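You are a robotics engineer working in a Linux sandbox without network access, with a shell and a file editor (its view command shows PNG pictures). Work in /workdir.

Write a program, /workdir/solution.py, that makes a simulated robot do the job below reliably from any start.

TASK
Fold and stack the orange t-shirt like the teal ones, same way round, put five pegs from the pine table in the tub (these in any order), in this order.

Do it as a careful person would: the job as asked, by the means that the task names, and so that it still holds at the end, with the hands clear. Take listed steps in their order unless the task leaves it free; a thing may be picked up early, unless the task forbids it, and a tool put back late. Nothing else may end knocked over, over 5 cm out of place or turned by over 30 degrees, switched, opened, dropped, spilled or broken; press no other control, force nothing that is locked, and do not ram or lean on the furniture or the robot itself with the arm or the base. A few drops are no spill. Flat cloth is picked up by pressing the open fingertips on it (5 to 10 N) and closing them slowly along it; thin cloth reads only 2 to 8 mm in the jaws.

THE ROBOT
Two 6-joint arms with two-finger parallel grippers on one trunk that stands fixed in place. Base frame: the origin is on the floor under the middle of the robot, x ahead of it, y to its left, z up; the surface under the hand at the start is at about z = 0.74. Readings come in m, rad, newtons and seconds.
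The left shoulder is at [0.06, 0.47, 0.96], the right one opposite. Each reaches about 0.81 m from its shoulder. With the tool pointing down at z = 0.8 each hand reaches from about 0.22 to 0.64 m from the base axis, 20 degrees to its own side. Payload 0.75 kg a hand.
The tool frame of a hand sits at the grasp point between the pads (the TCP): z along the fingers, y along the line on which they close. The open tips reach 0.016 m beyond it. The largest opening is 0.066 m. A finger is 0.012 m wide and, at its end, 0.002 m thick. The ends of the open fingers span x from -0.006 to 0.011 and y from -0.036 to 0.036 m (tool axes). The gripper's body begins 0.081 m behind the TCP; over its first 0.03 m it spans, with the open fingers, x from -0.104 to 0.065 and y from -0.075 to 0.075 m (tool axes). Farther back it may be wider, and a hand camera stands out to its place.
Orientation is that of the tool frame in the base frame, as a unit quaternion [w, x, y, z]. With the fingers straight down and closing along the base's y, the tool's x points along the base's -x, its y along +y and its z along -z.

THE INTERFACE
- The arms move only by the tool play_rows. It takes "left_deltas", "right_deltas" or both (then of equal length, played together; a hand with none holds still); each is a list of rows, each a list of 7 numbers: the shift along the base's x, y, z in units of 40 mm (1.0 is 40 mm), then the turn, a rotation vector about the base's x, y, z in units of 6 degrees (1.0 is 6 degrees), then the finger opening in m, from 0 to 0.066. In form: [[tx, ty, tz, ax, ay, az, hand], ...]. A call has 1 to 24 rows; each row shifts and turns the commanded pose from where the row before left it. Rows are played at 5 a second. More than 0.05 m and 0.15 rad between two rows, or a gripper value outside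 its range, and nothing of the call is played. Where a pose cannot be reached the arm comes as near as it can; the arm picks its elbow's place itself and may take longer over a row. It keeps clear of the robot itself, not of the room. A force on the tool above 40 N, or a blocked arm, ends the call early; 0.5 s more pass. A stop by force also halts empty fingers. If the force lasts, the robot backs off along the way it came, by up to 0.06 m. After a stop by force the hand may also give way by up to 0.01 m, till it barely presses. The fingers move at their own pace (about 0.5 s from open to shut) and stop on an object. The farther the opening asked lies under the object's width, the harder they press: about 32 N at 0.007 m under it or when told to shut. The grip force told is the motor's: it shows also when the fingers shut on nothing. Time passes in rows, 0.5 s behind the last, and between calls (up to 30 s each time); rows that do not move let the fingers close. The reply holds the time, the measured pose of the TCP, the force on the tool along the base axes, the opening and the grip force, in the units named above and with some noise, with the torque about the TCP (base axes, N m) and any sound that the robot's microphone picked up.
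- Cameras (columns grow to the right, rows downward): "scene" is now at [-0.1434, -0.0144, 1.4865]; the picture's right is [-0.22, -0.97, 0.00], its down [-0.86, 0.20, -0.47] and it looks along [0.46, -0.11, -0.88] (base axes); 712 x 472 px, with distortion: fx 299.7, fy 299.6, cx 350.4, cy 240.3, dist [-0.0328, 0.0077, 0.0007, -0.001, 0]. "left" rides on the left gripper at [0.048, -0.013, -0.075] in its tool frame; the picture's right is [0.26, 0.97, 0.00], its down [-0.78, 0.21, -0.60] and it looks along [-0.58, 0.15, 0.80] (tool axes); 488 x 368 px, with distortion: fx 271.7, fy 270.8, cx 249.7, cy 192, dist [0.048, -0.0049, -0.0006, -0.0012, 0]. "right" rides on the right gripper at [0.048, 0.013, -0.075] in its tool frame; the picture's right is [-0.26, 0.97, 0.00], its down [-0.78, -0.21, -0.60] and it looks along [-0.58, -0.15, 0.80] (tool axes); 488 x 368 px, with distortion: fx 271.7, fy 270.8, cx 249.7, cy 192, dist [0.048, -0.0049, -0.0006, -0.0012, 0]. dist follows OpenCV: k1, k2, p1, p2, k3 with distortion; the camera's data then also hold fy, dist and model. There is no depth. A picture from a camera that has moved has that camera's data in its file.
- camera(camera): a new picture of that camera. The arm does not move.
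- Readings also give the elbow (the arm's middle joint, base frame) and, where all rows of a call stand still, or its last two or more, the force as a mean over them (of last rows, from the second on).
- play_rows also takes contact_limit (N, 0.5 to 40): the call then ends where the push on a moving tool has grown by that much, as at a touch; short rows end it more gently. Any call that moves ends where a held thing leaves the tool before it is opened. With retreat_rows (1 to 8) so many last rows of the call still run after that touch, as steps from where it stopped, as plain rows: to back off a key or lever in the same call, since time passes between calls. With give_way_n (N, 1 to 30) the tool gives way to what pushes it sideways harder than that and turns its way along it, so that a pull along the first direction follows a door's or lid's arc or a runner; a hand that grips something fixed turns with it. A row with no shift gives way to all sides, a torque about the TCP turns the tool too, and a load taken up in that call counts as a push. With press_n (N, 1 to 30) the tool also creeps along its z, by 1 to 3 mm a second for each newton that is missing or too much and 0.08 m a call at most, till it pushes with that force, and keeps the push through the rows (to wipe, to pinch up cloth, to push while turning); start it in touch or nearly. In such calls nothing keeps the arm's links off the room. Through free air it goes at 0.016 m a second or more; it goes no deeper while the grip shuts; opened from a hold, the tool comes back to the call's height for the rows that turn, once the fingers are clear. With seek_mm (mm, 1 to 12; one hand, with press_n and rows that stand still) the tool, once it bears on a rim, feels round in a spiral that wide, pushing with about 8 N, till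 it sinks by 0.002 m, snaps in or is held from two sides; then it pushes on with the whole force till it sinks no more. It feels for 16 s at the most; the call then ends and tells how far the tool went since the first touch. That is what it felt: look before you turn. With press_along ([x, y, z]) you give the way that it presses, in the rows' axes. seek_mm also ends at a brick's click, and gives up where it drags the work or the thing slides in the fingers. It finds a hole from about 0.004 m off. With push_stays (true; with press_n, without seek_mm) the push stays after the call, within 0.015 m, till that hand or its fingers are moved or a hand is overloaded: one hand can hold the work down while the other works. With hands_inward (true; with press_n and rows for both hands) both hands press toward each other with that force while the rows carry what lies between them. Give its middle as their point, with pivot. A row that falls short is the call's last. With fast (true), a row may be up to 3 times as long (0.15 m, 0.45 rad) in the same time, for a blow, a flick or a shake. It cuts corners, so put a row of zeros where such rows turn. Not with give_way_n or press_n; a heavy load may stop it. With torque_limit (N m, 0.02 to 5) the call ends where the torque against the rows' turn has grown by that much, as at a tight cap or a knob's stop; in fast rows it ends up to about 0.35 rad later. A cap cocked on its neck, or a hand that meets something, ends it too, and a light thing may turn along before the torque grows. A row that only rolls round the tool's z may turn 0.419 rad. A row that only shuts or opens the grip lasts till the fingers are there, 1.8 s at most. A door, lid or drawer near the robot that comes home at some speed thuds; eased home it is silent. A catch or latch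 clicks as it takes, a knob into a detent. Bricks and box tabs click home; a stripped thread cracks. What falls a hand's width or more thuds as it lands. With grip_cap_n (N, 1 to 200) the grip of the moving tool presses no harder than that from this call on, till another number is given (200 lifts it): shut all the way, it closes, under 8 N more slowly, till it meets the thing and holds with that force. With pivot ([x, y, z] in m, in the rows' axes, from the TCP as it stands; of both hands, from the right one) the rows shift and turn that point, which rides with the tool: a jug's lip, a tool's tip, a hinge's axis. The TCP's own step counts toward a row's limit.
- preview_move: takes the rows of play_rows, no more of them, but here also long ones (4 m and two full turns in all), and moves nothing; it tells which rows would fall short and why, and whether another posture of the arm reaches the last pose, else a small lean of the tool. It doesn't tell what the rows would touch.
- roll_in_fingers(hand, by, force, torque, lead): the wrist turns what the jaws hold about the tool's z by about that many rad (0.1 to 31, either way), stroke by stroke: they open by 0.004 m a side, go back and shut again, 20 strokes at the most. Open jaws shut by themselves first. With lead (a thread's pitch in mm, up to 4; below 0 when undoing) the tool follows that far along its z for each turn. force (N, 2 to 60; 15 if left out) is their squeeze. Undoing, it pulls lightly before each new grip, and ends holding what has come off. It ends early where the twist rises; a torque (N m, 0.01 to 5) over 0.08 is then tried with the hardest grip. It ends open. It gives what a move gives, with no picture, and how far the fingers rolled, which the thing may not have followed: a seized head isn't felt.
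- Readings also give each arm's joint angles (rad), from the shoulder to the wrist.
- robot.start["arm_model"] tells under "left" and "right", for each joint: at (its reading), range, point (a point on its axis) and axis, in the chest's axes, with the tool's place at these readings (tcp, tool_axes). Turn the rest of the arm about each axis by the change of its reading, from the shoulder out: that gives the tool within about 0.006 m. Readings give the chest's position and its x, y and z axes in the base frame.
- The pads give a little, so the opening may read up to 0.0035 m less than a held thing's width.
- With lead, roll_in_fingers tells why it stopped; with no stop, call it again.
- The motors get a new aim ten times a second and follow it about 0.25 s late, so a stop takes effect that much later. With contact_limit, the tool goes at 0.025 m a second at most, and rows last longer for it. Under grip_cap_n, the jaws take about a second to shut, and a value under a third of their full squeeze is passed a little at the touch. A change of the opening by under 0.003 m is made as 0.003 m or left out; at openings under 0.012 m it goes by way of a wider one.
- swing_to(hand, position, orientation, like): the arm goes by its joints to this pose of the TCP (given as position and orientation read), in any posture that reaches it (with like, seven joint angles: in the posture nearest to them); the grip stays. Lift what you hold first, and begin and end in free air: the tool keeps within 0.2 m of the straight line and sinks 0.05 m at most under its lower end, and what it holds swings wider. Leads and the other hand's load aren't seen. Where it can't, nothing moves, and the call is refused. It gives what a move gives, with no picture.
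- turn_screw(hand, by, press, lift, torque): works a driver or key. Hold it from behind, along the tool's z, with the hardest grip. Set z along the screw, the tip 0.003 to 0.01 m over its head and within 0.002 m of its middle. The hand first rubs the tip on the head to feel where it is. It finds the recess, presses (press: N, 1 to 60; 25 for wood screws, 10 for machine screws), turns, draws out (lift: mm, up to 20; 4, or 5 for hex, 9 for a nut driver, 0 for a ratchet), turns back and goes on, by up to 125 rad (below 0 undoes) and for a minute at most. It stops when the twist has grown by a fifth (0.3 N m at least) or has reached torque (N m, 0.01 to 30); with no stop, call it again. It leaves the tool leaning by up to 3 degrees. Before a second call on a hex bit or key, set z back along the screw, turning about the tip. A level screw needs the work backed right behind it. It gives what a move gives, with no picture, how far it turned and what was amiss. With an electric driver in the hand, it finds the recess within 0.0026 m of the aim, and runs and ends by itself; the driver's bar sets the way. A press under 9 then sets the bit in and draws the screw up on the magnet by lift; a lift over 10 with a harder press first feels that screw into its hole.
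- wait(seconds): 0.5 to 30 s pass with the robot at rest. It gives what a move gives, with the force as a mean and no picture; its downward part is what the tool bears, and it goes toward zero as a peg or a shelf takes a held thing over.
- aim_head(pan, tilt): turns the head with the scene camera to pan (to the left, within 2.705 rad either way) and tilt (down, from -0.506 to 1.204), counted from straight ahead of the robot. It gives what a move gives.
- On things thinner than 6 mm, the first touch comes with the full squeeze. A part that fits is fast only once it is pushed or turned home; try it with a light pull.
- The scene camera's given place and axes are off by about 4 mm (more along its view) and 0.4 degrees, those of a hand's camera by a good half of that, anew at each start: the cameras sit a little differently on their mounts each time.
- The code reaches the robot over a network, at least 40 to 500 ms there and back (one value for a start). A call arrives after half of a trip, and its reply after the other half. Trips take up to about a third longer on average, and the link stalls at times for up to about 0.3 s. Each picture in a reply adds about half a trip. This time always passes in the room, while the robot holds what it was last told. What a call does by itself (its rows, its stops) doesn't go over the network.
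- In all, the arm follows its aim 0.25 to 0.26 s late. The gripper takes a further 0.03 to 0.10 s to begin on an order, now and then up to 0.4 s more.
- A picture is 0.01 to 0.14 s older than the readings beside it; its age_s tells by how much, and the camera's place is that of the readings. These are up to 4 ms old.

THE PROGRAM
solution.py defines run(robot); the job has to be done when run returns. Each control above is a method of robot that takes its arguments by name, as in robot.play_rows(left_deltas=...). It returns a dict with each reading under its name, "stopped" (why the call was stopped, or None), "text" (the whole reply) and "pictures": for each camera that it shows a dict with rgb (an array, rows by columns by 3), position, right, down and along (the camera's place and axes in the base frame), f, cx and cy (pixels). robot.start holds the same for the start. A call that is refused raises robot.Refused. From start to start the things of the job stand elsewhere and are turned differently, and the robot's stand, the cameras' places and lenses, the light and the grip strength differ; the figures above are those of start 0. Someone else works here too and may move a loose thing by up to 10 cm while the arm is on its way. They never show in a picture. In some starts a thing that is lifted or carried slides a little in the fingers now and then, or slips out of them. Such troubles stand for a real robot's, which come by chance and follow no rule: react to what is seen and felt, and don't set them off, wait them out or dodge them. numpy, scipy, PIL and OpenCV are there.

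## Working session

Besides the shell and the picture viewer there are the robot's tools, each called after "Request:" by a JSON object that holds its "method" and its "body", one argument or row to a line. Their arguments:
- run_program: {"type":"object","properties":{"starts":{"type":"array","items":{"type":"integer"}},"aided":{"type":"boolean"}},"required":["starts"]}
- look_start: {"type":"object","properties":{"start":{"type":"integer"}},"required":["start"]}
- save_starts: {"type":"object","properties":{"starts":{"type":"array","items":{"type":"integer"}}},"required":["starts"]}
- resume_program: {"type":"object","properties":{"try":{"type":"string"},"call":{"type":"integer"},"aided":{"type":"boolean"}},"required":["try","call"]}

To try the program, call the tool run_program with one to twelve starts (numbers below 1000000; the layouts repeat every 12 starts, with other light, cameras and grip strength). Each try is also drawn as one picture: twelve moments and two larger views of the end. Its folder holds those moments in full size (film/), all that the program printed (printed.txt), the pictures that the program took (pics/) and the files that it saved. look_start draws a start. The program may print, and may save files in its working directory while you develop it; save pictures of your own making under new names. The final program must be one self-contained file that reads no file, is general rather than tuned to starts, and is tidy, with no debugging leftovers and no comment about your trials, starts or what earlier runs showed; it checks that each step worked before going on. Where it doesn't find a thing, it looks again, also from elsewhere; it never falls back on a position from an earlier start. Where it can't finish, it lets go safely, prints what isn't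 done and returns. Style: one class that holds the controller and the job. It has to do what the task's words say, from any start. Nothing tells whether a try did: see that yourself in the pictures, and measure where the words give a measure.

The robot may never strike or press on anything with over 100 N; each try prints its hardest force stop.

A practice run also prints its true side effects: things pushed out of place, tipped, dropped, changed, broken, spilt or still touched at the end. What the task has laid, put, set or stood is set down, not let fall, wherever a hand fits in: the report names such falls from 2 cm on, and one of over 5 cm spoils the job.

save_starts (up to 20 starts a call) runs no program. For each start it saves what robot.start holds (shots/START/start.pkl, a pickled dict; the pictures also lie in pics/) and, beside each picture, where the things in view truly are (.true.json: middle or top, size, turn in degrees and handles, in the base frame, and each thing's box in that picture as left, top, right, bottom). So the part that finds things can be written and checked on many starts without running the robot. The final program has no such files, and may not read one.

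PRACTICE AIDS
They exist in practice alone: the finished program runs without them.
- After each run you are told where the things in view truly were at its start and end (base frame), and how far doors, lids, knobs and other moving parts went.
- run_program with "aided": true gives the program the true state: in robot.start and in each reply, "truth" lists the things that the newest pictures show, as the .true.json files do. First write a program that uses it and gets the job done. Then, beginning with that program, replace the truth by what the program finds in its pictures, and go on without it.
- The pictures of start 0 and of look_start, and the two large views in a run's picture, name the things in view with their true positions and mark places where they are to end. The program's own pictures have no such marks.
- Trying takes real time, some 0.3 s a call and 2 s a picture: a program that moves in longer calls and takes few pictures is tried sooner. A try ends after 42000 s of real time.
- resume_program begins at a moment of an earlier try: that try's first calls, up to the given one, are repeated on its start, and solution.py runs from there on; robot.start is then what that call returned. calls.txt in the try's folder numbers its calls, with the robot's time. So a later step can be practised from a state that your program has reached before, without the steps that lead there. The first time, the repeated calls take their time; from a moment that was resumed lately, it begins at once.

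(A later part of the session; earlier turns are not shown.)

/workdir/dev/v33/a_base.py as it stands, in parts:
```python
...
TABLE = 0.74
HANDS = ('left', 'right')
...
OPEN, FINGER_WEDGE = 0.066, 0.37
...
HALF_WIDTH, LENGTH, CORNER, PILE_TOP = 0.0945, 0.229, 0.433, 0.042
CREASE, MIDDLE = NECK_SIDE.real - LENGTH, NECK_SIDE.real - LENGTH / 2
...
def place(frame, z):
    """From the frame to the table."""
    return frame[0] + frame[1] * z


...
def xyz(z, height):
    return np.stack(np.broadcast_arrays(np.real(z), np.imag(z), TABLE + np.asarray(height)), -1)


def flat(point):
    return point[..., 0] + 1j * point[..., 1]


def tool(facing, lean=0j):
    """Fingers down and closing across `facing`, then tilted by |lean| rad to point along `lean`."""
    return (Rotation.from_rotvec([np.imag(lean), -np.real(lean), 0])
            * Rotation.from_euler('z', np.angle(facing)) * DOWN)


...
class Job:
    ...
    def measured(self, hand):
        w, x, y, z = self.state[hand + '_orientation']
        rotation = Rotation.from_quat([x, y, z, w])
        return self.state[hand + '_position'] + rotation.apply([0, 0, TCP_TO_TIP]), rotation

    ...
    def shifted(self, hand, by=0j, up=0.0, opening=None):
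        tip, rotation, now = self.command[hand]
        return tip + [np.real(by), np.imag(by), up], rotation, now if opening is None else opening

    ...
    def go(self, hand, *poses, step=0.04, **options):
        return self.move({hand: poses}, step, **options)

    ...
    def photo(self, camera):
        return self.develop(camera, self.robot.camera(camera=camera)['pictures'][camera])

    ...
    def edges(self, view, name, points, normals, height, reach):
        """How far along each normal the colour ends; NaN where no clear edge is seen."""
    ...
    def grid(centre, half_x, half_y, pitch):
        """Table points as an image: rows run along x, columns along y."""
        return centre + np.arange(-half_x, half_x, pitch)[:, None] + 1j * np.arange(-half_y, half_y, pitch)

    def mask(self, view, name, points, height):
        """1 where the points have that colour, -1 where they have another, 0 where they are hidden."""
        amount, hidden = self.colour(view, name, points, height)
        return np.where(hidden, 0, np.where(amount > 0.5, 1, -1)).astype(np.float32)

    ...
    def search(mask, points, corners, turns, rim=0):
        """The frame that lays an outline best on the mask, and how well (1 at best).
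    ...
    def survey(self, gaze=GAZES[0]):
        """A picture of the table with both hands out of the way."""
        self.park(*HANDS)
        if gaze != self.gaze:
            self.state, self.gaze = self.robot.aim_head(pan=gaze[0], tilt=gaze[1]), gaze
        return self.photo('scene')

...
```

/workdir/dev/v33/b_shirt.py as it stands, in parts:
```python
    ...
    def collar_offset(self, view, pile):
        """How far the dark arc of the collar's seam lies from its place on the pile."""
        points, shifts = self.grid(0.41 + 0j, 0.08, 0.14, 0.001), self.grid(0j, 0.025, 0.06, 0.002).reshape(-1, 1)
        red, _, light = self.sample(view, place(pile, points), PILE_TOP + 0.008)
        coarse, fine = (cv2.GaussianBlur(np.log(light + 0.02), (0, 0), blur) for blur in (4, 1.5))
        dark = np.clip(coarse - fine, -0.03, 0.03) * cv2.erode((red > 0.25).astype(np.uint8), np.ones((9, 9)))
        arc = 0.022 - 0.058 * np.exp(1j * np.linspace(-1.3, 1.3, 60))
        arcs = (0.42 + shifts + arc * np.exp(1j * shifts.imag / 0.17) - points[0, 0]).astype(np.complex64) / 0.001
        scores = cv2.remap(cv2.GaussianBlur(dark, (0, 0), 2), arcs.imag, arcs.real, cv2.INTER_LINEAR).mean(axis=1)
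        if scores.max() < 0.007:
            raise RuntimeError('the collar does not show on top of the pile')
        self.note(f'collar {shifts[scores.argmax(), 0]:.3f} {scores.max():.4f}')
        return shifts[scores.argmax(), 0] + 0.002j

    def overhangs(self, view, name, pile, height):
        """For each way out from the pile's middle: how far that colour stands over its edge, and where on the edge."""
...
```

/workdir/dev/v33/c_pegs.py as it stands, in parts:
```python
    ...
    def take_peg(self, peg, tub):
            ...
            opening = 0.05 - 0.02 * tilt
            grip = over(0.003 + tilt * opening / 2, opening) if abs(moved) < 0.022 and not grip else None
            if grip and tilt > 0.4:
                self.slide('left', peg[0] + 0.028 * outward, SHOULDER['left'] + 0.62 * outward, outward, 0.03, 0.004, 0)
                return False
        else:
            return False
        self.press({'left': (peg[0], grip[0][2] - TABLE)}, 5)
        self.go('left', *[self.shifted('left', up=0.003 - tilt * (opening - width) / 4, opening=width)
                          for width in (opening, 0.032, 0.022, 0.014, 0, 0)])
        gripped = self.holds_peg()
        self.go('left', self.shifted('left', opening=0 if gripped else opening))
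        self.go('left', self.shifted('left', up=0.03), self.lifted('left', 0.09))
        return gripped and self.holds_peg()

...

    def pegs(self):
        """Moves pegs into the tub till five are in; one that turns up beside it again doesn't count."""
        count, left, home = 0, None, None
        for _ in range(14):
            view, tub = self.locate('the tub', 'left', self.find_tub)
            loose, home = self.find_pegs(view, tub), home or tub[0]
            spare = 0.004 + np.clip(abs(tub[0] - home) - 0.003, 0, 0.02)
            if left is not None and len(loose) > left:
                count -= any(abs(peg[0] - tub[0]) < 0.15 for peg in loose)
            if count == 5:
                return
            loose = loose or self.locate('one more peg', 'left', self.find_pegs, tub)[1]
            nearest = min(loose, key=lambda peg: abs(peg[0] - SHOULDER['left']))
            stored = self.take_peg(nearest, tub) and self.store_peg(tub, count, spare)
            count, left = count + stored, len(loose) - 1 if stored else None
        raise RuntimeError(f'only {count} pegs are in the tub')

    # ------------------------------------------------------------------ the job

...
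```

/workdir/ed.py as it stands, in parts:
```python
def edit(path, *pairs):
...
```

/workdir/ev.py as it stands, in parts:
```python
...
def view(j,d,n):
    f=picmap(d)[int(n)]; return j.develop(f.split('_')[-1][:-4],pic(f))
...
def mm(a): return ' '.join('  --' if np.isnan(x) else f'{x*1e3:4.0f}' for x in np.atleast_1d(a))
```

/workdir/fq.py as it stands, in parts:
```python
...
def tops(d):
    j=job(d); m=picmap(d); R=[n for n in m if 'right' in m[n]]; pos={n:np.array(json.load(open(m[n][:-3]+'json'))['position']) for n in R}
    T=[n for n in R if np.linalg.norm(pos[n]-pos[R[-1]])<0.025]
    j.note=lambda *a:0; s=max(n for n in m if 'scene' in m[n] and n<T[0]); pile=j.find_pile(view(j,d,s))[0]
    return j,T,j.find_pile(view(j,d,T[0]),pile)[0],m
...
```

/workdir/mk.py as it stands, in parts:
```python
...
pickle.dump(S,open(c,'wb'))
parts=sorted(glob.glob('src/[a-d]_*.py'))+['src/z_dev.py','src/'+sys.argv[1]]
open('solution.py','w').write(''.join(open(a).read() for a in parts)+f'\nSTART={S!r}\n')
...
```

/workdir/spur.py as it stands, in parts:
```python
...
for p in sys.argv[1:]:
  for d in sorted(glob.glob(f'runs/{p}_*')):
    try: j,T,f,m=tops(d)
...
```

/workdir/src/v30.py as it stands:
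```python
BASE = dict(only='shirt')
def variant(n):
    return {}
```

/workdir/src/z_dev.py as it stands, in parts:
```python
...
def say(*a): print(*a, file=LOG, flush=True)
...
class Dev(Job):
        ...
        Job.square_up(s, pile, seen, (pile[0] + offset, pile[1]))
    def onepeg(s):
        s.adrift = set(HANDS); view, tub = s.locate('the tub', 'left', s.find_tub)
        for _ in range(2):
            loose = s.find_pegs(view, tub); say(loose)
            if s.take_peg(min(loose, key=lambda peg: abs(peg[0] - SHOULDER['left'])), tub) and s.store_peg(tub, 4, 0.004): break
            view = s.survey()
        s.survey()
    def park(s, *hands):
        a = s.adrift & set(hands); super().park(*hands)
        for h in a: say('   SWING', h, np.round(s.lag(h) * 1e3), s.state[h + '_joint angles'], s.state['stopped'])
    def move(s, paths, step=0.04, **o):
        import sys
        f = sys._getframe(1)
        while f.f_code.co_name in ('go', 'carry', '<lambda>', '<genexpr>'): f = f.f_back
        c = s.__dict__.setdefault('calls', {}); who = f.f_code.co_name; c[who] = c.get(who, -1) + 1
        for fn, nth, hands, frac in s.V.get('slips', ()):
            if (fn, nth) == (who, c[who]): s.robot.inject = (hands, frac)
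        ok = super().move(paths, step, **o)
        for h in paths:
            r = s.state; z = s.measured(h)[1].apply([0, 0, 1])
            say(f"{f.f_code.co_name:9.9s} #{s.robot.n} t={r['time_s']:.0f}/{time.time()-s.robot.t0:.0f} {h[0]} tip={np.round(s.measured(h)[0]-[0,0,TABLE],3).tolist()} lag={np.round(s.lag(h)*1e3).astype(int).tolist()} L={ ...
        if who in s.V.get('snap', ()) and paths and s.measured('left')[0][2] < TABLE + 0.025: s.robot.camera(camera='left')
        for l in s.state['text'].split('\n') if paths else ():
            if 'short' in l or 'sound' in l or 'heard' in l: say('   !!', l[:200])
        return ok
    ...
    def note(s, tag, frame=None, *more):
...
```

View /tmp/p.png

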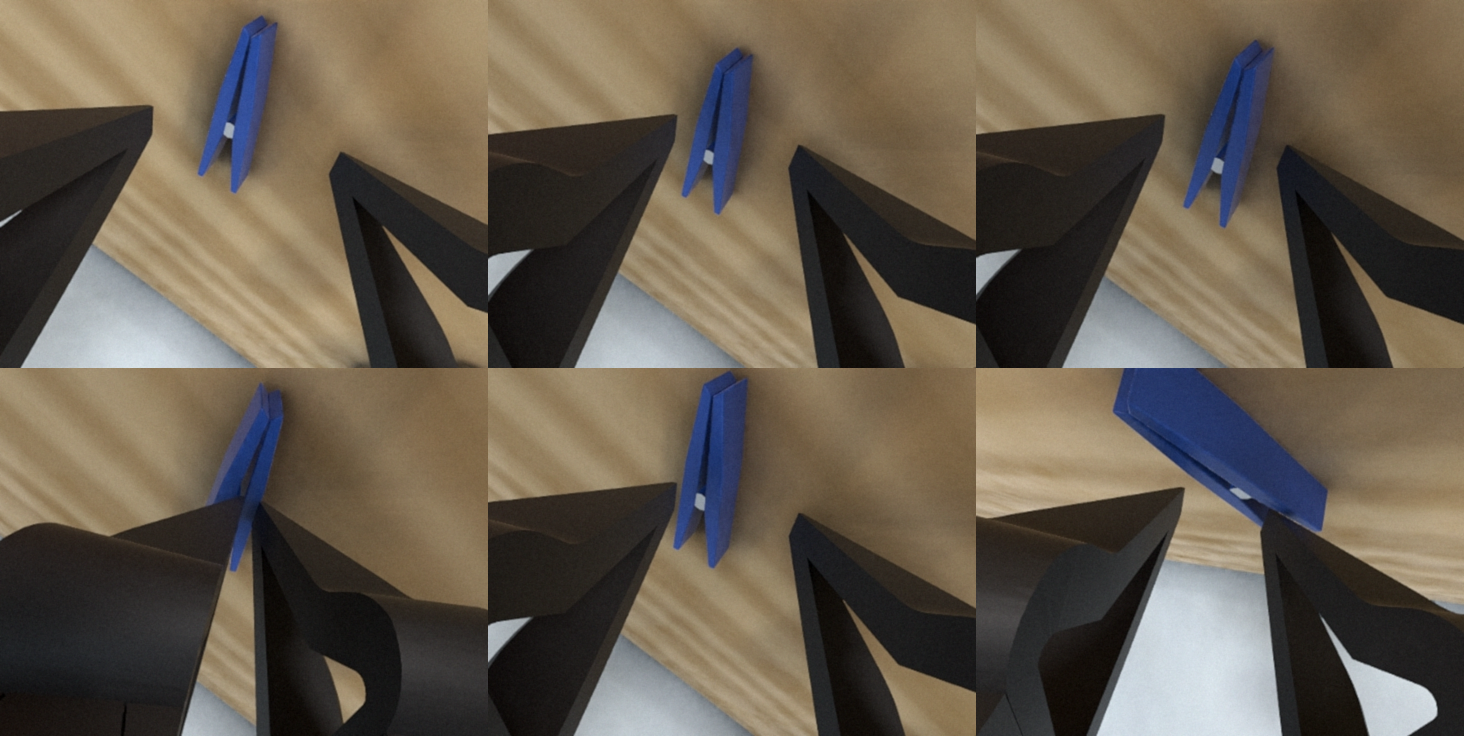

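```bash
cd /workdir && cat > pg.py <<'E'
import glob,re,sys,numpy as np
rows=[]
for f in sorted(glob.glob('runs/*/log.txt')):
    if int(f.split('/')[1][:3])<int(sys.argv[1]): continue
    L=open(f).read().split('\n')
    P=lambda l:(np.array(eval(re.search(r'tip=(\S+)',l)[1])),np.array(eval(re.search(r'lag=(\S+)',l)[1])),int(re.search(r'L=(\d+)',l)[1]),np.array(eval(re.search(r'F=(\S+)',l)[1])),float(re.search(r' o=(\S+)',l)[1]))
    for i,l in enumerate(L[:-1]):
        if l.startswith('press') and L[i+1].startswith('take_peg'):
            a,b=P(l),P(L[i+1]); k=i
            while L[k].startswith('press'): k-=1
            n=i-k
            while not L[k].startswith('take_peg'): k-=1
            c=P(L[k]); d=abs(complex(*a[0][:2])-(.06+.47j))
            rows.append((d,f.split('/')[1],a[2],(50-a[4])/20,n,c[3][2],a[3][2],np.linalg.norm(a[3]),a[0][2]*1e3,b[0][2]*1e3,b[3][2],np.linalg.norm(b[3]),b[4]))
print(len(rows))
for r in sorted(rows):
    if r[0]>float(sys.argv[2]): print('%.3f %s L%d tilt %.2f n%d Fz %d->%d |F|%.0f z %.0f -> %.0f Fz %d |F|%.0f o=%.1f'%r)
E
ls -d runs/* | sed 's/_.*//' | uniq -c | tr '\n' ' '; python3 pg.py 0 0.56 | tail -70
```

```text
      1 runs/002       1 runs/003       4 runs/004      12 runs/006       1 runs/007      12 runs/008      12 runs/009      12 runs/010      12 runs/011      12 runs/012      12 runs/013      12 runs/014      12 runs/015      12 runs/016      12 runs/017      12 runs/019       1 runs/020       1 runs/021       1 runs/022       1 runs/023       1 runs/024      12 runs/025      12 runs/027      12 runs/028      12 runs/030      12 runs/031       1 runs/032       1 runs/033       1 runs/034       1 runs/035       1 runs/036       1 runs/037       1 runs/038       1 runs/039       1 runs/040       1 runs/041      12 runs/042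       1 runs/043      12 runs/044      12 runs/045       9 runs/046       7 runs/047      12 runs/048      12 runs/049      12 runs/051      12 runs/053      12 runs/055       1 runs/056       1 runs/057       1 runs/058       1 runs/059      12 runs/060      12 runs/061       1 runs/062       1 runs/063       1 runs/064       1 runs/065       1 runs/066       1 runs/067       1 runs/068       1 runs/069      12 runs/070       1 runs/077       1 runs/078       1 runs/079       1 runs/080       1 runs/081       1 runs/082       1 runs/083       1 runs/084      12 runs/085       1 runs/086 0.584 042_start97 L2 tilt 0.04 n3 Fz 3->8 |F|12 z 1 -> -0 Fz 5 |F|7 o=16.3
0.585 030_start83 L3 tilt 0.01 n3 Fz 5->8 |F|10 z 0 -> -1 Fz 8 |F|25 o=15.6
0.585 031_start92 L4 tilt 0.06 n2 Fz 4->7 |F|22 z 2 -> 0 Fz 6 |F|8 o=16.8
0.585 044_start61 L5 tilt 0.04 n2 Fz 4->9 |F|26 z 2 -> 7 Fz 2 |F|17 o=15.2
0.586 031_start89 L2 tilt 0.07 n3 Fz 4->8 |F|10 z 0 -> -0 Fz 6 |F|22 o=16.8
0.586 044_start61 L3 tilt 0.06 n3 Fz 4->8 |F|17 z 1 -> 1 Fz 1 |F|18 o=16.8
0.586 042_start104 L4 tilt 0.03 n3 Fz 5->10 |F|14 z 2 -> -0 Fz 10 |F|16 o=16.2
0.586 030_start77 L3 tilt 0.06 n3 Fz 5->8 |F|9 z 0 -> -0 Fz 11 |F|15 o=16.1
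0.589 044_start68 L5 tilt 0.06 n2 Fz 5->8 |F|25 z 2 -> 3 Fz 1 |F|12 o=15.6
0.590 042_start100 L4 tilt 0.04 n4 Fz 6->13 |F|24 z 1 -> 1 Fz 3 |F|25 o=26.6
0.590 042_start102 L4 tilt -0.01 n2 Fz 5->9 |F|22 z 2 -> 1 Fz 8 |F|17 o=15.0
0.591 044_start66 L5 tilt 0.01 n2 Fz 4->7 |F|9 z 2 -> 4 Fz 1 |F|21 o=14.9
0.591 068_start700013 L5 tilt 0.07 n3 Fz 5->12 |F|23 z 1 -> 3 Fz 5 |F|5 o=16.6
0.592 031_start84 L5 tilt 0.08 n1 Fz 5->10 |F|34 z 3 -> 2 Fz 13 |F|14 o=14.8
0.592 013_start0 L4 tilt 0.04 n1 Fz 6->9 |F|9 z 3 -> 2 Fz 13 |F|24 o=16.0
0.593 044_start60 L5 tilt 0.09 n2 Fz 6->11 |F|19 z 3 -> 5 Fz 3 |F|15 o=14.2
0.594 031_start90 L5 tilt 0.01 n2 Fz 2->8 |F|13 z 2 -> 1 Fz 7 |F|14 o=15.6
0.594 042_start96 L7 tilt 0.09 n1 Fz 5->8 |F|31 z 4 -> 2 Fz 7 |F|29 o=15.4
0.595 030_start72 L7 tilt 0.07 n2 Fz 4->11 |F|34 z 4 -> 2 Fz 9 |F|17 o=15.9
0.596 013_start1 L2 tilt 0.14 n1 Fz 4->9 |F|26 z -0 -> -0 Fz 8 |F|22 o=17.1
0.596 030_start78 L7 tilt 0.00 n2 Fz 4->10 |F|17 z 2 -> 2 Fz 8 |F|27 o=15.7
0.597 030_start73 L5 tilt 0.09 n2 Fz 4->10 |F|28 z 1 -> 1 Fz 8 |F|18 o=16.5
0.598 042_start97 L5 tilt 0.07 n2 Fz 4->9 |F|28 z 1 -> 1 Fz 10 |F|11 o=16.6
0.598 031_start85 L6 tilt 0.11 n2 Fz 4->7 |F|13 z 2 -> 1 Fz 6 |F|14 o=17.0
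0.598 044_start61 L8 tilt 0.14 n1 Fz 3->8 |F|22 z 3 -> 5 Fz 3 |F|14 o=16.8
0.601 030_start81 L8 tilt 0.11 n1 Fz 4->9 |F|28 z 4 -> 2 Fz 6 |F|23 o=16.2
0.607 042_start105 L9 tilt 0.10 n1 Fz 4->8 |F|26 z 4 -> 2 Fz 7 |F|24 o=17.0
0.608 044_start65 L9 tilt 0.14 n1 Fz 4->8 |F|17 z 4 -> 7 Fz 4 |F|26 o=16.3
0.608 031_start89 L11 tilt 0.12 n1 Fz 5->10 |F|28 z 5 -> 4 Fz 5 |F|8 o=16.2
0.608 042_start101 L9 tilt 0.09 n2 Fz 4->10 |F|13 z 4 -> 3 Fz 6 |F|6 o=16.0
0.609 030_start77 L11 tilt 0.15 n1 Fz 5->9 |F|29 z 5 -> 4 Fz 7 |F|8 o=15.8
0.610 044_start69 L11 tilt 0.14 n1 Fz 5->7 |F|27 z 5 -> 7 Fz 5 |F|15 o=16.3
0.611 031_start93 L11 tilt 0.12 n2 Fz 4->11 |F|30 z 4 -> 2 Fz 9 |F|9 o=16.3
0.617 042_start103 L11 tilt 0.13 n1 Fz 5->8 |F|34 z 7 -> 5 Fz 5 |F|20 o=14.4
0.619 030_start79 L12 tilt 0.14 n1 Fz 4->10 |F|34 z 7 -> 4 Fz 6 |F|16 o=14.8
0.620 044_start67 L12 tilt 0.12 n2 Fz 4->12 |F|35 z 7 -> 6 Fz 5 |F|14 o=14.9
0.624 031_start91 L13 tilt 0.14 n1 Fz 4->10 |F|34 z 7 -> 5 Fz 6 |F|10 o=15.8
0.624 013_start7 L11 tilt 0.15 n2 Fz -1->4 |F|10 z 11 -> 11 Fz 6 |F|13 o=15.7
0.626 042_start105 L15 tilt 0.09 n1 Fz 5->8 |F|29 z 5 -> 3 Fz 6 |F|26 o=16.9
0.630 030_start81 L16 tilt 0.09 n2 Fz 4->13 |F|26 z 5 -> 3 Fz 8 |F|11 o=15.9
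0.631 044_start60 L16 tilt 0.14 n1 Fz 6->7 |F|35 z 6 -> 9 Fz 4 |F|7 o=17.2
0.631 044_start69 L17 tilt 0.09 n2 Fz 6->11 |F|26 z 5 -> 6 Fz 4 |F|15 o=16.3
0.632 031_start93 L15 tilt 0.09 n2 Fz 4->11 |F|34 z 5 -> 3 Fz 7 |F|22 o=15.9
0.632 044_start70 L17 tilt 0.07 n1 Fz 5->8 |F|31 z 2 -> 8 Fz 3 |F|11 o=17.2
0.634 030_start82 L16 tilt 0.06 n3 Fz 4->14 |F|22 z 2 -> 2 Fz 11 |F|12 o=16.8
0.634 031_start94 L17 tilt 0.11 n2 Fz 5->10 |F|17 z 2 -> 2 Fz 9 |F|15 o=16.9
0.635 030_start72 L17 tilt 0.16 n1 Fz 4->8 |F|34 z 6 -> 5 Fz 8 |F|33 o=17.0
0.635 042_start96 L17 tilt 0.12 n1 Fz 4->8 |F|36 z 6 -> 5 Fz 7 |F|33 o=16.3
0.636 031_start84 L17 tilt 0.14 n1 Fz 5->9 |F|36 z 6 -> 5 Fz 10 |F|33 o=16.4
0.636 042_start106 L17 tilt 0.07 n2 Fz 4->10 |F|21 z 2 -> 2 Fz 7 |F|21 o=16.6
0.643 042_start103 L21 tilt 0.21 n1 Fz 4->11 |F|34 z 9 -> 7 Fz 6 |F|8 o=17.0
0.643 044_start67 L20 tilt 0.21 n1 Fz 4->10 |F|33 z 9 -> 14 Fz 7 |F|12 o=16.6
0.643 013_start7 L16 tilt 0.19 n1 Fz 5->13 |F|17 z 7 -> 6 Fz 9 |F|10 o=16.7
0.646 030_start79 L19 tilt 0.24 n1 Fz 4->10 |F|32 z 9 -> 6 Fz 10 |F|30 o=16.6
0.648 031_start91 L22 tilt 0.21 n1 Fz 5->12 |F|35 z 10 -> 7 Fz 7 |F|21 o=15.8
0.650 030_start80 L21 tilt 0.11 n1 Fz 4->10 |F|35 z 4 -> 2 Fz 7 |F|22 o=13.7
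0.651 031_start92 L22 tilt 0.11 n1 Fz 5->8 |F|33 z 4 -> 3 Fz 6 |F|17 o=13.9
0.653 042_start104 L22 tilt 0.09 n2 Fz 4->10 |F|14 z 4 -> 3 Fz 6 |F|12 o=14.3
0.656 044_start68 L23 tilt 0.09 n2 Fz 4->11 |F|33 z 4 -> 6 Fz 4 |F|25 o=15.0
0.666 042_start99 L26 tilt 0.34 n1 Fz 5->10 |F|33 z 11 -> 8 Fz 6 |F|9 o=14.8
0.669 086_start900003 L26 tilt 0.36 n1 Fz 5->8 |F|34 z 11 -> 16 Fz 9 |F|28 o=4.9
0.670 031_start87 L27 tilt 0.36 n1 Fz 3->11 |F|33 z 11 -> 9 Fz 8 |F|9 o=15.4
0.671 013_start3 L24 tilt 0.32 n1 Fz 5->13 |F|32 z 10 -> 8 Fz 10 |F|12 o=15.2
0.671 044_start63 L27 tilt 0.34 n1 Fz 3->9 |F|33 z 11 -> 12 Fz 6 |F|7 o=16.5
0.674 030_start75 L28 tilt 0.36 n1 Fz 4->9 |F|32 z 12 -> 9 Fz 8 |F|22 o=16.0
0.692 069_start700010 L38 tilt 0.05 n2 Fz 4->9 |F|20 z 10 -> 9 Fz 2 |F|3 o=16.8
0.700 031_start86 L37 tilt 0.06 n1 Fz 4->14 |F|35 z 9 -> 9 Fz 9 |F|23 o=15.0
0.700 030_start74 L37 tilt 0.05 n1 Fz 4->15 |F|34 z 9 -> 9 Fz 11 |F|24 o=15.0
0.704 044_start62 L38 tilt 0.06 n1 Fz 5->12 |F|32 z 10 -> 9 Fz 3 |F|20 o=14.5
0.705 042_start98 L39 tilt 0.01 n1 Fz 4->10 |F|29 z 9 -> 9 Fz 7 |F|9 o=14.0
```

```bash
cd /workdir && python3 - <<'E'
import cv2,numpy as np
d='runs/085_start900003/pics/'
n=['260_scene','263_left','265_left','269_left','278_left','288_left']
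ims=[cv2.resize(cv2.imread(d+k+'.png'),(488,368)) for k in n]
cv2.imwrite('/tmp/p.png',np.vstack([np.hstack(ims[:3]),np.hstack(ims[3:])]))
E
```

```text
(no output)
```

View /tmp/p.png

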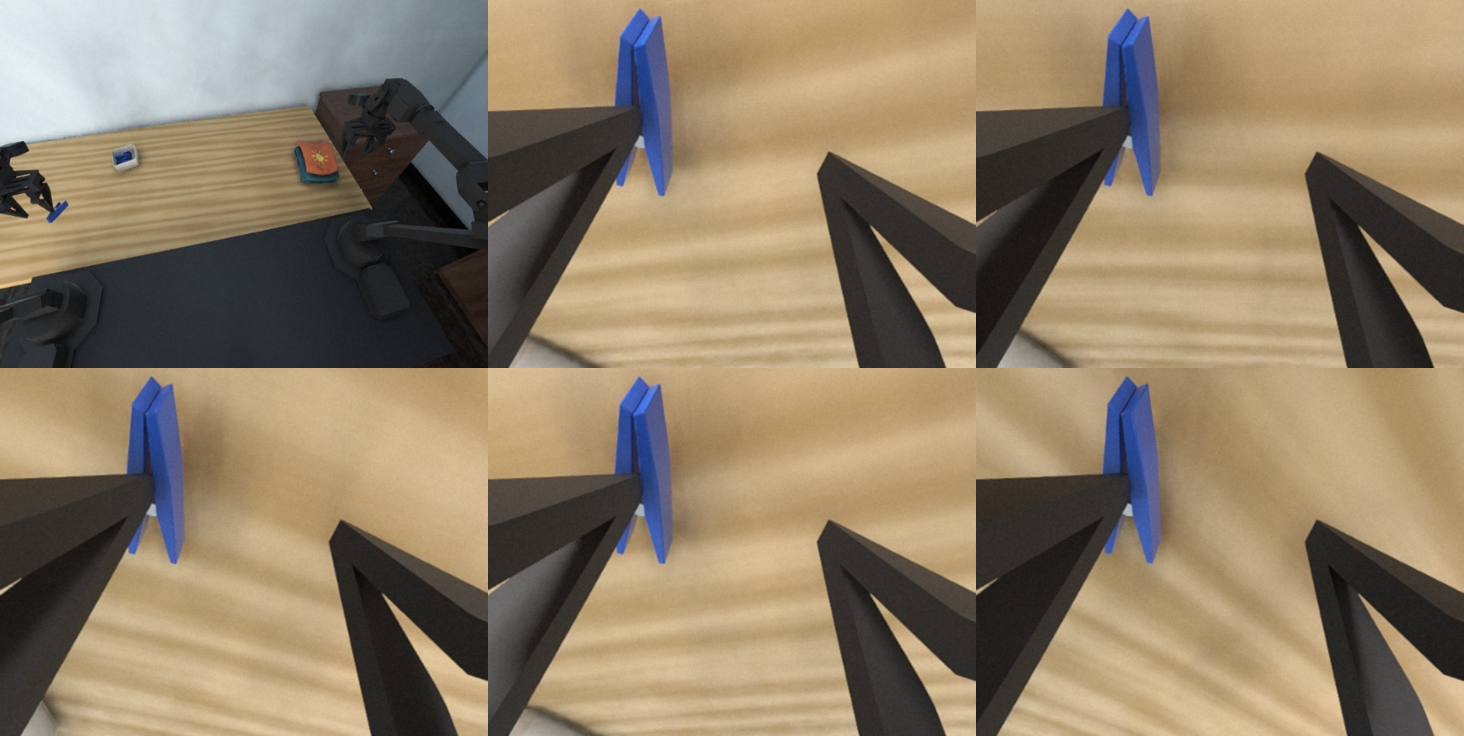

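```bash
cd /workdir && python3 - <<'E'
from ed import edit
edit('src/c_pegs.py',
"""        self.go('left', *[self.shifted('left', up=0.003 - tilt * (opening - width) / 4, opening=width)
""",
"""        relief = max(0, 0.003 - 0.02 * tilt)
        self.go('left', *[self.shifted('left', up=relief - tilt * (opening - width) / 4, opening=width)
""",
"""    def pegs(self):
""",
'''    def shed_peg(self):
        """Wipes a peg that has clamped itself onto a fingertip off on the table. False if there was none."""
        for attempt in range(5):
            self.park('left')
            tip = self.measured('left')[0]
            points = self.grid(0j, 0.03, 0.055, 0.001)
            stuck = points[self.mask(self.photo('left'), 'blue', flat(tip) + points, tip[2] - TABLE - 0.005) > 0]
            self.note(f'stuck {len(stuck)}')
            if len(stuck) < 500:
                return attempt > 0
            way, spot = 1j * np.sign(stuck.imag.mean()), 0.38 + 0.55j
            rotation = tool(1, -0.8 * way)
            self.go('left', *[(xyz(spot, height), rotation, OPEN) for height in (0.12, 0.05)])
            self.go('left', *[(xyz(spot + way * along, height), rotation, OPEN)
                              for along, height in ((0.04, 0.03 - 0.002 * attempt), (0.07, 0.04))], step=0.012)
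        raise RuntimeError('a peg sticks on a finger')

    def pegs(self):
''')
edit('src/z_dev.py', "    def onepeg(s):", "    def shed(s):\n        s.adrift = set(HANDS); s.survey(); say(s.shed_peg()); s.survey()\n    def onepeg(s):",
"< TABLE + 0.025: s.robot.camera", "< TABLE + s.V.get('low', 0.025): s.robot.camera")
E
bash rs.sh v30.py "only='shed',snap=('shed_peg',),low=0.07"
```

```text
(no output)
```

Request:
{"method": "resume_program", "body": {
  "try": "085_start900003",
  "call": 230
}}

```text
start 900003: the program ran to its end; ended at 376 s after 13 calls; force stops 0; side effects: none; picture: runs/087_start900003/film.png
truly, at the start (base frame, m): orange t-shirt middle [0.506, -0.167, 0.742], its own corners (two of the hem, then the upper outer ends) [[0.296, -0.361, 0.742], [0.256, -0.03, 0.742], [0.59, 0.097, 0.743], [0.65, -0.404, 0.743]], the middle of its top edge [0.707, -0.143, 0.742], 100% lying open; peg middle [0.361, 0.118, 0.748], turned 0.0 degrees; peg tub top [0.693, 0.413, 0.744], turned 105.0 degrees; peg middle [0.285, 0.066, 0.748], turned -93.0 degrees; peg middle [0.308, 0.221, 0.748], turned 75.0 degrees; peg middle [0.645, 0.145, 0.748], turned -155.0 degrees; peg middle [0.531, 0.215, 0.748], turned -158.0 degrees; tub middle [0.693, 0.413, 0.762], turned 105.0 degrees
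truly, at the end (base frame, m): orange t-shirt middle [0.493, -0.54, 0.797], its own corners (two of the hem, then the upper outer ends) [[0.568, -0.511, 0.794], [0.531, -0.611, 0.792], [0.552, -0.502, 0.79], [0.533, -0.602, 0.799]], the middle of its top edge [0.6, -0.553, 0.765], 25% lying open; peg tub top [0.693, 0.413, 0.744], turned 105.0 degrees; peg middle [0.694, 0.424, 0.752], turned -78.0 degrees; peg middle [0.674, 0.423, 0.752], turned -75.0 degrees; peg middle [0.707, 0.429, 0.768], turned 102.0 degrees; peg middle [0.377, 0.526, 0.748], turned -175.0 degrees; folded teal t-shirt middle [0.482, -0.532, 0.771], turned -98.0 degrees; folded teal t-shirt middle [0.489, -0.536, 0.75], turned -102.0 degrees
```

```bash
cd /workdir && d=$(ls -d runs/* | sort | tail -1); cat $d/log.txt; ls $d/pics | grep png
```

```text
None {'only': 'shed', 'snap': ('shed_peg',), 'low': 0.07}
park      #1 t=365/2 l tip=[0.258,0.48,0.284] lag=[2,0,-4] L=1 F=[1,2,-7] o=65.5 g=0 
park      #1 t=365/2 r tip=[0.259,-0.479,0.276] lag=[1,-1,4] L=1 F=[1,-2,9] o=65.5 g=0 
   SWING right [ 2. -1.  5.] [-0.049, -0.52, 0.0, 2.157, 0.0, 1.524, -0.051] None
   SWING left [ 1. -0. -1.] [-0.047, -0.531, 0.0, 2.142, -0.003, 1.531, -0.052] None
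   NOTE #6 stuck 653
shed_peg  #7 t=370/11 l tip=[0.373,0.548,0.043] lag=[7,2,7] L=46 F=[2,0,6] o=65.5 g=0 
shed_peg  #9 t=373/15 l tip=[0.379,0.479,0.035] lag=[1,1,5] L=47 F=[-2,3,-9] o=65.5 g=0 
park      #11 t=376/17 l tip=[0.261,0.482,0.28] lag=[-1,-2,0] L=1 F=[3,-1,-7] o=65.5 g=0 
   NOTE #12 stuck 94
True
268_scene.png
273_scene.png
274_left.png
276_left.png
278_left.png
280_left.png
281_scene.png
```

```bash
cd /workdir && python3 - <<'E'
from ed import edit
edit('src/c_pegs.py',
('    def shed_peg(self):','    def pegs(self):'),
'''    def shed_peg(self):
        """If a peg has clamped itself onto a fingertip, wipes it off on the table."""
        points, spot = self.grid(0j, 0.03, 0.055, 0.001), 0.36 + 0.58j
        for low in (0.03, 0.028, 0.026, 0.024):
            self.park('left')
            tip = self.measured('left')[0]
            stuck = points[self.mask(self.photo('left'), 'blue', flat(tip) + points, tip[2] - TABLE - 0.005) > 0]
            self.note(f'stuck {len(stuck)}')
            if len(stuck) < 350:
                return
            way = 1j * np.sign(stuck.imag.mean())
            poses = [(xyz(spot + way * along, height), tool(1, -0.8 * way), OPEN)
                     for along, height in ((0, 0.12), (0, 0.05), (0.04, low), (0.07, 0.04))]
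            self.go('left', *poses[:2])
            self.go('left', *poses[2:], step=0.012)

''',
"""            count, left = count + stored, len(loose) - 1 if stored else None
""","""            count, left = count + stored, len(loose) - 1 if stored else None
            if not stored:
                self.shed_peg()
""")
edit('src/b_shirt.py', "self.grid(0j, 0.025, 0.06, 0.002).reshape(-1, 1)", "self.grid(0.01 + 0j, 0.036, 0.06, 0.002).reshape(-1, 1)")
E
cat ev.py | head -30
cat > cl.py <<'E'
from fq import *
for p in sys.argv[1:]:
  for d in sorted(glob.glob(f'runs/{p}_*')):
    try: j,T,f,m=tops(d)
    except Exception as e: continue
    sc=[]; j.note=lambda t,*a: sc.append(t)
    out=[]
    for k,n in enumerate(T):
        v=view(j,d,n); name,h=('teal',PILE_TOP-0.008) if k==0 else ('orange',PILE_TOP+0.014)
        o=[e for e,_ in j.overhangs(v,name,f,h).values()]
        al=np.linspace(-.075,.075,31)
        e=np.nanmedian(j.edges(v,name,place(f,CREASE+1j*al),np.full(31,-f[1]),h,0.045))
        try: c=j.collar_offset(v,f).real if k else np.nan; s=sc[-1].split()[-1][3:] if k else ''
        except RuntimeError: c=np.nan; s=''
        out.append(f'{mm([o[0],o[1],e,c])} {s}' if k else mm([o[0],o[1],e]))
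    print(d[5:],' |'.join(out[:3]+out[3:][-1:]))
E
python3 cl.py 061 070 085 2>/dev/null
```

```text
import re,glob,pickle,os,sys
from lib import *
src=''.join(open(a).read() for a in sorted(glob.glob('/workdir/src/[a-d]_*.py'))); exec(src)
def job(d):
    j=Job.__new__(Job); j.wood={}
    j.gains={}
    for c in ('scene','left','right'): p=pic(f'{d}/pics/000_{c}.png'); j.gains[c]=j.balance(p); j.develop(c,p)
    return j
def pic(f):
    p=load(f); return {k:(np.array(v) if isinstance(v,list) else v) for k,v in p.items()}
def view(j,d,n):
    f=picmap(d)[int(n)]; return j.develop(f.split('_')[-1][:-4],pic(f))
F=r'\(([-\d.]+),([-\d.]+)\)@([-\d.]+)'
def fr(m): return (complex(float(m[0]),float(m[1])),np.exp(1j*np.radians(float(m[2]))))
def cz(z, k=3): return f'({z.real:.{k}f},{z.imag:.{k}f})'
def cf(f): return f'{cz(f[0])}@{np.degrees(np.angle(f[1])):.1f}'
def mm(a): return ' '.join('  --' if np.isnan(x) else f'{x*1e3:4.0f}' for x in np.atleast_1d(a))
061_start700008   -6   -5   -4 |   4   -1   -1   12 190 |   2   -3   -2   10 199 |   4   -3   -5   10 194
061_start700009   -4   -5   -5 |  -0    1    1    4 178 |  -2    3    2    0 210
061_start700010   -6   -5   -5 | -10   21   16  -10 178 |   4   -1   -2   10 166 |   4   -1   -2   10 186
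061_start700011   -6   -5   -4 |  -2    3    0   16 174 |  -0   -3   -5   20 171 |   2   -3   -4   20 188
061_start700012   -8   -5   -5 |   2   11    9    8 182 |  -0   11    9    6 196
061_start700013   -8   -7   -6 |  -2    7    3    4 154 |   2   -1   -2    8 159 |   4    1   -2    6 188
061_start700014   -8   -7   -6 |   4    9    7   10 181 |   4    7    5   12 202 |   4    3    4   12 201
061_start700015   -6   -5   -5 |  -0    3    2    8 184 |  -0   -1   -2   10 208 |   2   -1   -1   10 207
061_start700016   -8   -7   -6 |   2    1   -1    4 164 |  -0    1    1    2 201
061_start700017   -8   -7   -8 | -10   -1   -5    2 198 |  -8   -3   -5    2 196
061_start700018   -6   -5   -4 |  -6   11    7   -6 205 |   2   -9  -11   10 206 |   2   -3   -6    8 202
061_start700019   -8   -7   -6 |  -2   -3   -5    4 154 |  -2   -7   -9    6 152 |  -4   -5   -9    2 190
070_start800004   -8   -5   -5 |  -2    1   -1    6 193 |  -2   -1   -4    4 203
070_start800005   -6   -5   -5 |   2  -11  -13    4 159 |   2  -13  -13    0 100 |  -0   -7  -10   -4 137
070_start800006   -4   -3   -3 |   6   11   11   12 178 |   2   17    8   12 188 |   8    1   -3   26 193
070_start800007   -6   -5   -5 |  -2   -3   -6   20 189 |  -0   -7   -8   22 181 |  -0   -7   -8   22 193
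070_start800008   -6   -5   -5 |   2    7    6    4 183 |   2    3    2    6 172 |  10    5    3    6 182
070_start800009   -8   -9   -8 |  -2   -1   -4    6 183 |  -0   -7  -12   14 185 |   4   -5   -9    8 199
070_start800010   -8   -7   -7 |   8    3    4   12 197 |   8    3    3   12 201 |   8    1    1   12 194
070_start800011   -8   -7   -6 |  -4   -1   -4   10 163 |  -2   -3   -6    8 194
070_start800013   -8   -7   -7 |  -8   -1   -1    4 187 |  -2   -5   -4   10 184 |  -2   -3   -3   10 184
070_start800014   -6   -5   -5 |   4   -9  -17   20 151 |   6   -9  -14   18 103 |   6  -15  -19   16 178
070_start800015   -8   -7   -6 |  16  -17  -22   28 180 |   6  -11  -10   14 133 |   6   -9  -11   14 189
085_start800012   -8   -7   -6 |   8   -5   -9   16 172 |   4  -11  -18   18 145 |   8  -11  -15   14 192
085_start900000   -8   -5   -5 |  -2   -1   -0    4 126 |  -2   -3   -4    4 165
085_start900001   -4   -3   -4 |   4   -7   -6   10 202 |   2   -5   -6    6 197 |   4   -5   -5    6 195
085_start900002   -4   -5   -5 |   2    7    4    8 201 |   6   -1   -3   12 177 |   8   -1   -3   14 198
085_start900003   -6   -3   -3 |  -6   -3   -4   26 148 |  -6   -7   -8   30 133
085_start900004   -6   -5   -5 |  -0   17    6    8 180 |   4   -9  -10   22 182 |   4  -11  -11   22 199
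085_start900005   -8   -7   -6 |   4    3   -1   12 175 |   6    1   -1   12 187 |   6   -1   -4   14 183
085_start900006   -8   -7   -6 |  -0    9    5    8 187 |   6   -3   -8   18 192 |   6   -3   -7   16 199
085_start900007   -6   -5   -4 |   2   -3   -6    8 173 |   2   -3   -7    6 138 |   2   -3   -7    4 196
085_start900009   -6   -7   -6 |   6   -9  -15   10 200 |  -0   -7  -11    6 157 |   2   -7  -10    4 189
085_start900010   -6   -5   -4 |   4    3    1   14 208 |   4   -3   -3   18 186 |   4   -3   -4   18 211
085_start900011   -8   -5   -5 |   4    5    5   16 193 |   4    5    4   16 191
```

```bash
cd /workdir && for r in 055 060; do for d in runs/${r}_*; do echo "$d $(grep -h 'SHIRT end' $d/log.txt | tail -1 | sed 's/.*neck/neck/') $(grep -h 'CORNERS end' $d/log.txt | tail -1| cut -c15-) $(grep -h PILE $d/log.txt | tail -1)"; done; done; python3 cl.py 060 2>/dev/null; sed -n 255,335p src/b_shirt.py
```

```text
runs/055_start180 neck (0.442,0.012,0.043) top 0.081 mid (0.329,0.004,0.054)  (0.235,-0.086,0.057) (0.447,-0.078,0.049) (0.418,0.108,0.051) (0.225,0.061,0.055)    PILE (0.335,0.001,0.010) -1.6
runs/055_start181 neck (0.445,0.009,0.046) top 0.077 mid (0.341,-0.003,0.055)  (0.248,-0.086,0.061) (0.446,-0.090,0.060) (0.437,0.094,0.053) (0.248,0.081,0.069)    PILE (0.347,0.011,0.010) -0.7
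runs/055_start182 neck (0.439,-0.005,0.043) top 0.080 mid (0.322,-0.013,0.052)  (0.239,-0.108,0.053) (0.441,-0.095,0.045) (0.394,0.114,0.038) (0.224,0.061,0.048)    PILE (0.340,-0.001,0.010) -1.4
runs/055_start183 neck (0.456,0.003,0.042) top 0.073 mid (0.334,0.003,0.054)  (0.450,-0.085,0.053) (0.446,0.092,0.040) (0.240,0.083,0.063) (0.223,-0.065,0.048)    PILE (0.340,-0.002,0.010) -2.1
runs/055_start184 neck (0.440,0.022,0.055) top 0.080 mid (0.336,0.006,0.055)  (0.241,-0.078,0.057) (0.430,-0.075,0.054) (0.423,0.104,0.034) (0.236,0.084,0.060)    PILE (0.331,0.003,0.010) -2.5
runs/055_start185 neck (0.428,0.010,0.043) top 0.078 mid (0.317,0.011,0.052)  (0.420,-0.087,0.059) (0.412,0.120,0.049) (0.221,0.089,0.061) (0.217,-0.079,0.052)    PILE (0.329,0.008,0.010) -1.3
runs/055_start186 neck (0.442,-0.000,0.043) top 0.079 mid (0.324,-0.007,0.054)  (0.226,-0.100,0.047) (0.435,-0.100,0.046) (0.423,0.097,0.041) (0.227,0.069,0.054)    PILE (0.335,-0.004,0.010) -1.7
runs/055_start187 neck (0.463,0.003,0.042) top 0.075 mid (0.343,0.002,0.054)  (0.446,-0.094,0.040) (0.455,0.093,0.046) (0.262,0.088,0.065) (0.238,-0.078,0.045)    PILE (0.344,-0.001,0.010) -0.6
runs/055_start188 neck (0.447,0.019,0.043) top 0.074 mid (0.331,0.022,0.050)  (0.240,-0.071,0.058) (0.443,-0.073,0.048) (0.425,0.128,0.041) (0.225,0.098,0.056)    PILE (0.344,0.024,0.010) -0.7
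runs/055_start189 neck (0.430,-0.001,0.043) top 0.085 mid (0.316,-0.001,0.053)  (0.243,-0.096,0.063) (0.416,-0.101,0.045) (0.424,0.096,0.046) (0.241,0.096,0.058)    PILE (0.331,0.013,0.010) -1.9
runs/055_start190   
runs/055_start191 neck (0.450,0.029,0.043) top 0.074 mid (0.342,0.009,0.054)  (0.244,-0.086,0.050) (0.453,-0.070,0.047) (0.442,0.106,0.046) (0.247,0.094,0.065)    PILE (0.347,0.019,0.010) 2.5
runs/060_start182 neck (0.448,0.000,0.048) top 0.085 mid (0.328,-0.012,0.052)  (0.226,-0.089,0.055) (0.448,-0.098,0.047) (0.430,0.096,0.045) (0.237,0.074,0.062)    PILE (0.340,-0.000,0.010) -1.3
runs/060_start185 neck (0.432,0.010,0.043) top 0.086 mid (0.322,0.005,0.053)  (0.426,-0.091,0.051) (0.415,0.108,0.058) (0.232,0.079,0.064) (0.224,-0.081,0.052)    PILE (0.329,0.008,0.010) -1.3
runs/060_start188 neck (0.450,0.016,0.043) top 0.072 mid (0.335,0.014,0.053)  (0.238,-0.073,0.055) (0.442,-0.084,0.051) (0.425,0.122,0.047) (0.241,0.099,0.051)    PILE (0.344,0.024,0.010) -0.7
runs/060_start189 neck (0.446,0.001,0.041) top 0.082 mid (0.324,-0.002,0.053)  (0.214,-0.084,0.050) (0.429,-0.101,0.039) (0.436,0.099,0.043) (0.239,0.075,0.051)    PILE (0.330,0.015,0.010) -1.7
runs/060_start190 neck (0.448,0.028,0.043) top 0.077 mid (0.339,0.013,0.055)  (0.249,-0.069,0.058) (0.459,-0.061,0.052) (0.421,0.123,0.045) (0.234,0.076,0.056)    PILE (0.342,0.016,0.010) -0.7
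runs/060_start191 neck (0.446,0.023,0.053) top 0.076 mid (0.342,0.006,0.054)  (0.241,-0.078,0.053) (0.431,-0.096,0.045) (0.434,0.112,0.037) (0.250,0.095,0.065)    PILE (0.345,0.015,0.010) -0.5
runs/060_start195 neck (0.449,-0.000,0.051) top 0.083 mid (0.340,-0.011,0.057)  (0.432,-0.096,0.050) (0.448,0.068,0.041) (0.254,0.070,0.054) (0.251,-0.092,0.060)    PILE (0.346,-0.020,0.010) -2.3
runs/060_start202 neck (0.439,0.021,0.043) top 0.072 mid (0.331,-0.001,0.053)  (0.241,-0.097,0.050) (0.442,-0.077,0.043) (0.414,0.108,0.036) (0.231,0.075,0.052)    PILE (0.344,0.002,0.010) -0.9
runs/060_start600002 neck (0.448,-0.004,0.043) top 0.077 mid (0.331,-0.009,0.053)  (0.246,-0.096,0.065) (0.452,-0.093,0.048) (0.426,0.095,0.049) (0.222,0.061,0.055)    PILE (0.343,0.001,0.010) -1.3
runs/060_start600008 neck (0.450,0.027,0.043) top 0.084 mid (0.337,0.013,0.053)  (0.260,-0.090,0.050) (0.448,-0.064,0.049) (0.425,0.125,0.044) (0.229,0.078,0.048)    PILE (0.347,0.022,0.010) -1.1
runs/060_start62 neck (0.448,-0.001,0.043) top 0.075 mid (0.338,-0.016,0.054)  (0.246,-0.101,0.052) (0.451,-0.098,0.051) (0.430,0.092,0.044) (0.241,0.062,0.064)    PILE (0.344,0.009,0.010) -0.9
runs/060_start63 neck (0.439,0.013,0.043) top 0.075 mid (0.327,0.002,0.054)  (0.436,-0.086,0.057) (0.422,0.102,0.046) (0.238,0.088,0.057) (0.232,-0.088,0.048)    PILE (0.332,-0.001,0.010) -1.8
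060_start182   -4   -5   -5 |   6   13   12    8 194 |   6    9    7   12 191 |   6    9    7   14 209
060_start185   -8   -7   -7 |  -4   -1   -4    2 178 |  -4   -1   -4    0 180
060_start188   -8   -7   -6 |  -4    1   -2    6 184 |  -2    1   -0    4 195
060_start189   -8   -7   -7 |   2    7    3   12 177 |   4    5   -3   16 205 |   2    3    2   16 175
060_start190   -6   -7   -6 |   2   -3   -5    8 197 |   2   -7   -7   10 179 |   4   -7   -9   10 172
060_start191   -6   -5   -4 |  14   -3   -4   10 197 |   4   -3   -4    8 160 |   4   -3   -5    6 196
060_start195   -6   -5   -4 |  -8   -3   -9   14 115 |  -8   -3   -8   14 099
060_start202   -6   -5   -5 |  -2    5    2    2 183 |  -2    5    2    2 200
060_start600002   -2   -3   -3 |   6   17   14    4 193 |  12    9    6   10 157 |   8    9    6   10 191
060_start600008   -6   -5   -5 |  -6    7    4    4 170 |  -0   -1   -3   12 169 |  -0    5    3    8 185
060_start62   -4   -5   -4 |   2    5    1    6 202 |   2    5    0    4 198 |   2   -3   -5   12 164
060_start63   -6   -5   -4 |  -0   -3   -5   16 196 |  -0   -1   -5   14 193 |  -0    1   -3   12 192
    def lay_hem(self, view, frame, sizes, held, reach):
        """Draws the shirt nearer by the hem and lays that on its upper half, gathered well inside its sides.

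        Gives the shirt's new frame, or None if the hem slipped and the shirt is not folded.
        """
        def pose(hand, along, height, inward):
            spare = max(0.008, HALF_WIDTH + sizes[0] + sizes[1] - HEM_HALF[hand])
            narrower = np.interp(along, [0.2, 0.35], [0, spare]) * SIDE[hand]
            tip, rotation, _ = self.aim(hand, place(frame, along + held[hand] - 1j * narrower), height, frame[1], 0,
                                        -1j * SIDE[hand] * frame[1] * inward)
            return tip + np.clip(self.lag(hand), -0.02, 0.02), rotation, 0

        def carry(*stops):
            for rest in (stops, stops[-1:]):
                if not any(map(self.holds_cloth, HANDS)):
                    break
                if self.move({hand: [pose(hand, *stop) for stop in rest] for hand in HANDS}, 0.03):
                    break

        upper_end = both_sides(STRIP[1:] + [0.33 + 1j * sizes[0], 1j * sizes[0], 0, 0])
        shoulders, normals = border(place(frame, upper_end), 0.005)
        shoulders += normals * self.edges(view, 'orange', shoulders, normals, 0.006, 0.025)
        known = ~np.isnan(shoulders)
        back = (HEM_X - frame[0].real) / frame[1].real
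        drawn = frame[1] * min(0, back + COLLAR_X - HEM_X - NECK.real)
        carry((max(back, 0.01), 0.13, 0.55))
        if not self.holds_cloth(*HANDS):
            carry((0.01, 0.02, 0.44))
            self.let_go(*HANDS)
            return None
        carry((back, 0.228, 0.84))
        drift, seen = self.offset(self.photo('scene'), 'orange', shoulders[known] + drawn, normals[known],
                                  (0.006, 0.006), 0.04)
        self.note('top', (frame[0] + drawn, frame[1]), drift / frame[1], seen / frame[1])
        frame = (frame[0] + drawn + drift * (len(seen) >= 5), frame[1])
        carry((0.215, 0.175, 0.5), (0.295, 0.12, 0.5), (0.35, 0.065, 0.5))
        kept = self.holds_cloth(*HANDS)
        carry((reach, 0.03, 0.5))
        self.let_go(*HANDS, opening=0.025)
        return frame if kept or self.shows_crease(frame) else None

    def shows_crease(self, frame):
        """Whether the shirt near this frame ends about where a folded one does."""
        view = self.survey()
        found = self.find_packet(view, frame)
        crease = border(place(found[0] if found else frame, CREASE + np.array([-0.08j, 0.08j])))
        return np.mean(np.isfinite(self.edges(view, 'orange', *crease, 0.008, 0.035))) > 0.5

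    def fold_hem(self):
        """Folds the shirt in half with both hands and gives its frame."""
        for attempt in range(4):
            view, frame, sizes = self.bring_shirt({1, -1}, self.hem_place)
            self.note('strip', frame)
            held = self.take_hem(view, frame, sizes, attempt)
            frame = held and self.lay_hem(view, frame, sizes, held, 0.35 - 0.005 * attempt)
            if frame:
                return frame
        raise RuntimeError('the hem could not be folded up')

    # ------------------------------------------------------------------ stacking

    @staticmethod
    def route(start, heading, pile, end):
        """The crease's way, straight on and then round to the right onto the pile from behind.

        The shirt follows the hand like a trailer. Gives the hand's place and the shirt's heading
        for each centimetre.
        """
        radius = 0.08
        first = start + heading * (0.01 * FLIPPED - TRAIL - 1j * radius)
        for straight in np.arange(0.22, 0.055, -0.01):
            short = np.interp(straight, [0.08, 0.16], [0.095, TRAIL])
            second = end + pile[1] * (short + straight + 1j * radius)
            if abs(second - SHOULDER['right']) + np.hypot(radius, short) < 0.68:
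                break
        across = unit(second - first)
        away = heading * (across / heading) ** np.linspace(0, 1, 20)
        home = across * (-pile[1] / across) ** np.linspace(0, 1, 20)
        points = np.r_[start, first + away * (TRAIL + 1j * radius), second + home * (short + 1j * radius), end]
        gone = np.r_[0, np.cumsum(np.abs(np.diff(points)))]
        even = np.linspace(0, gone[-1], round(100 * gone[-1]) + 1)
```

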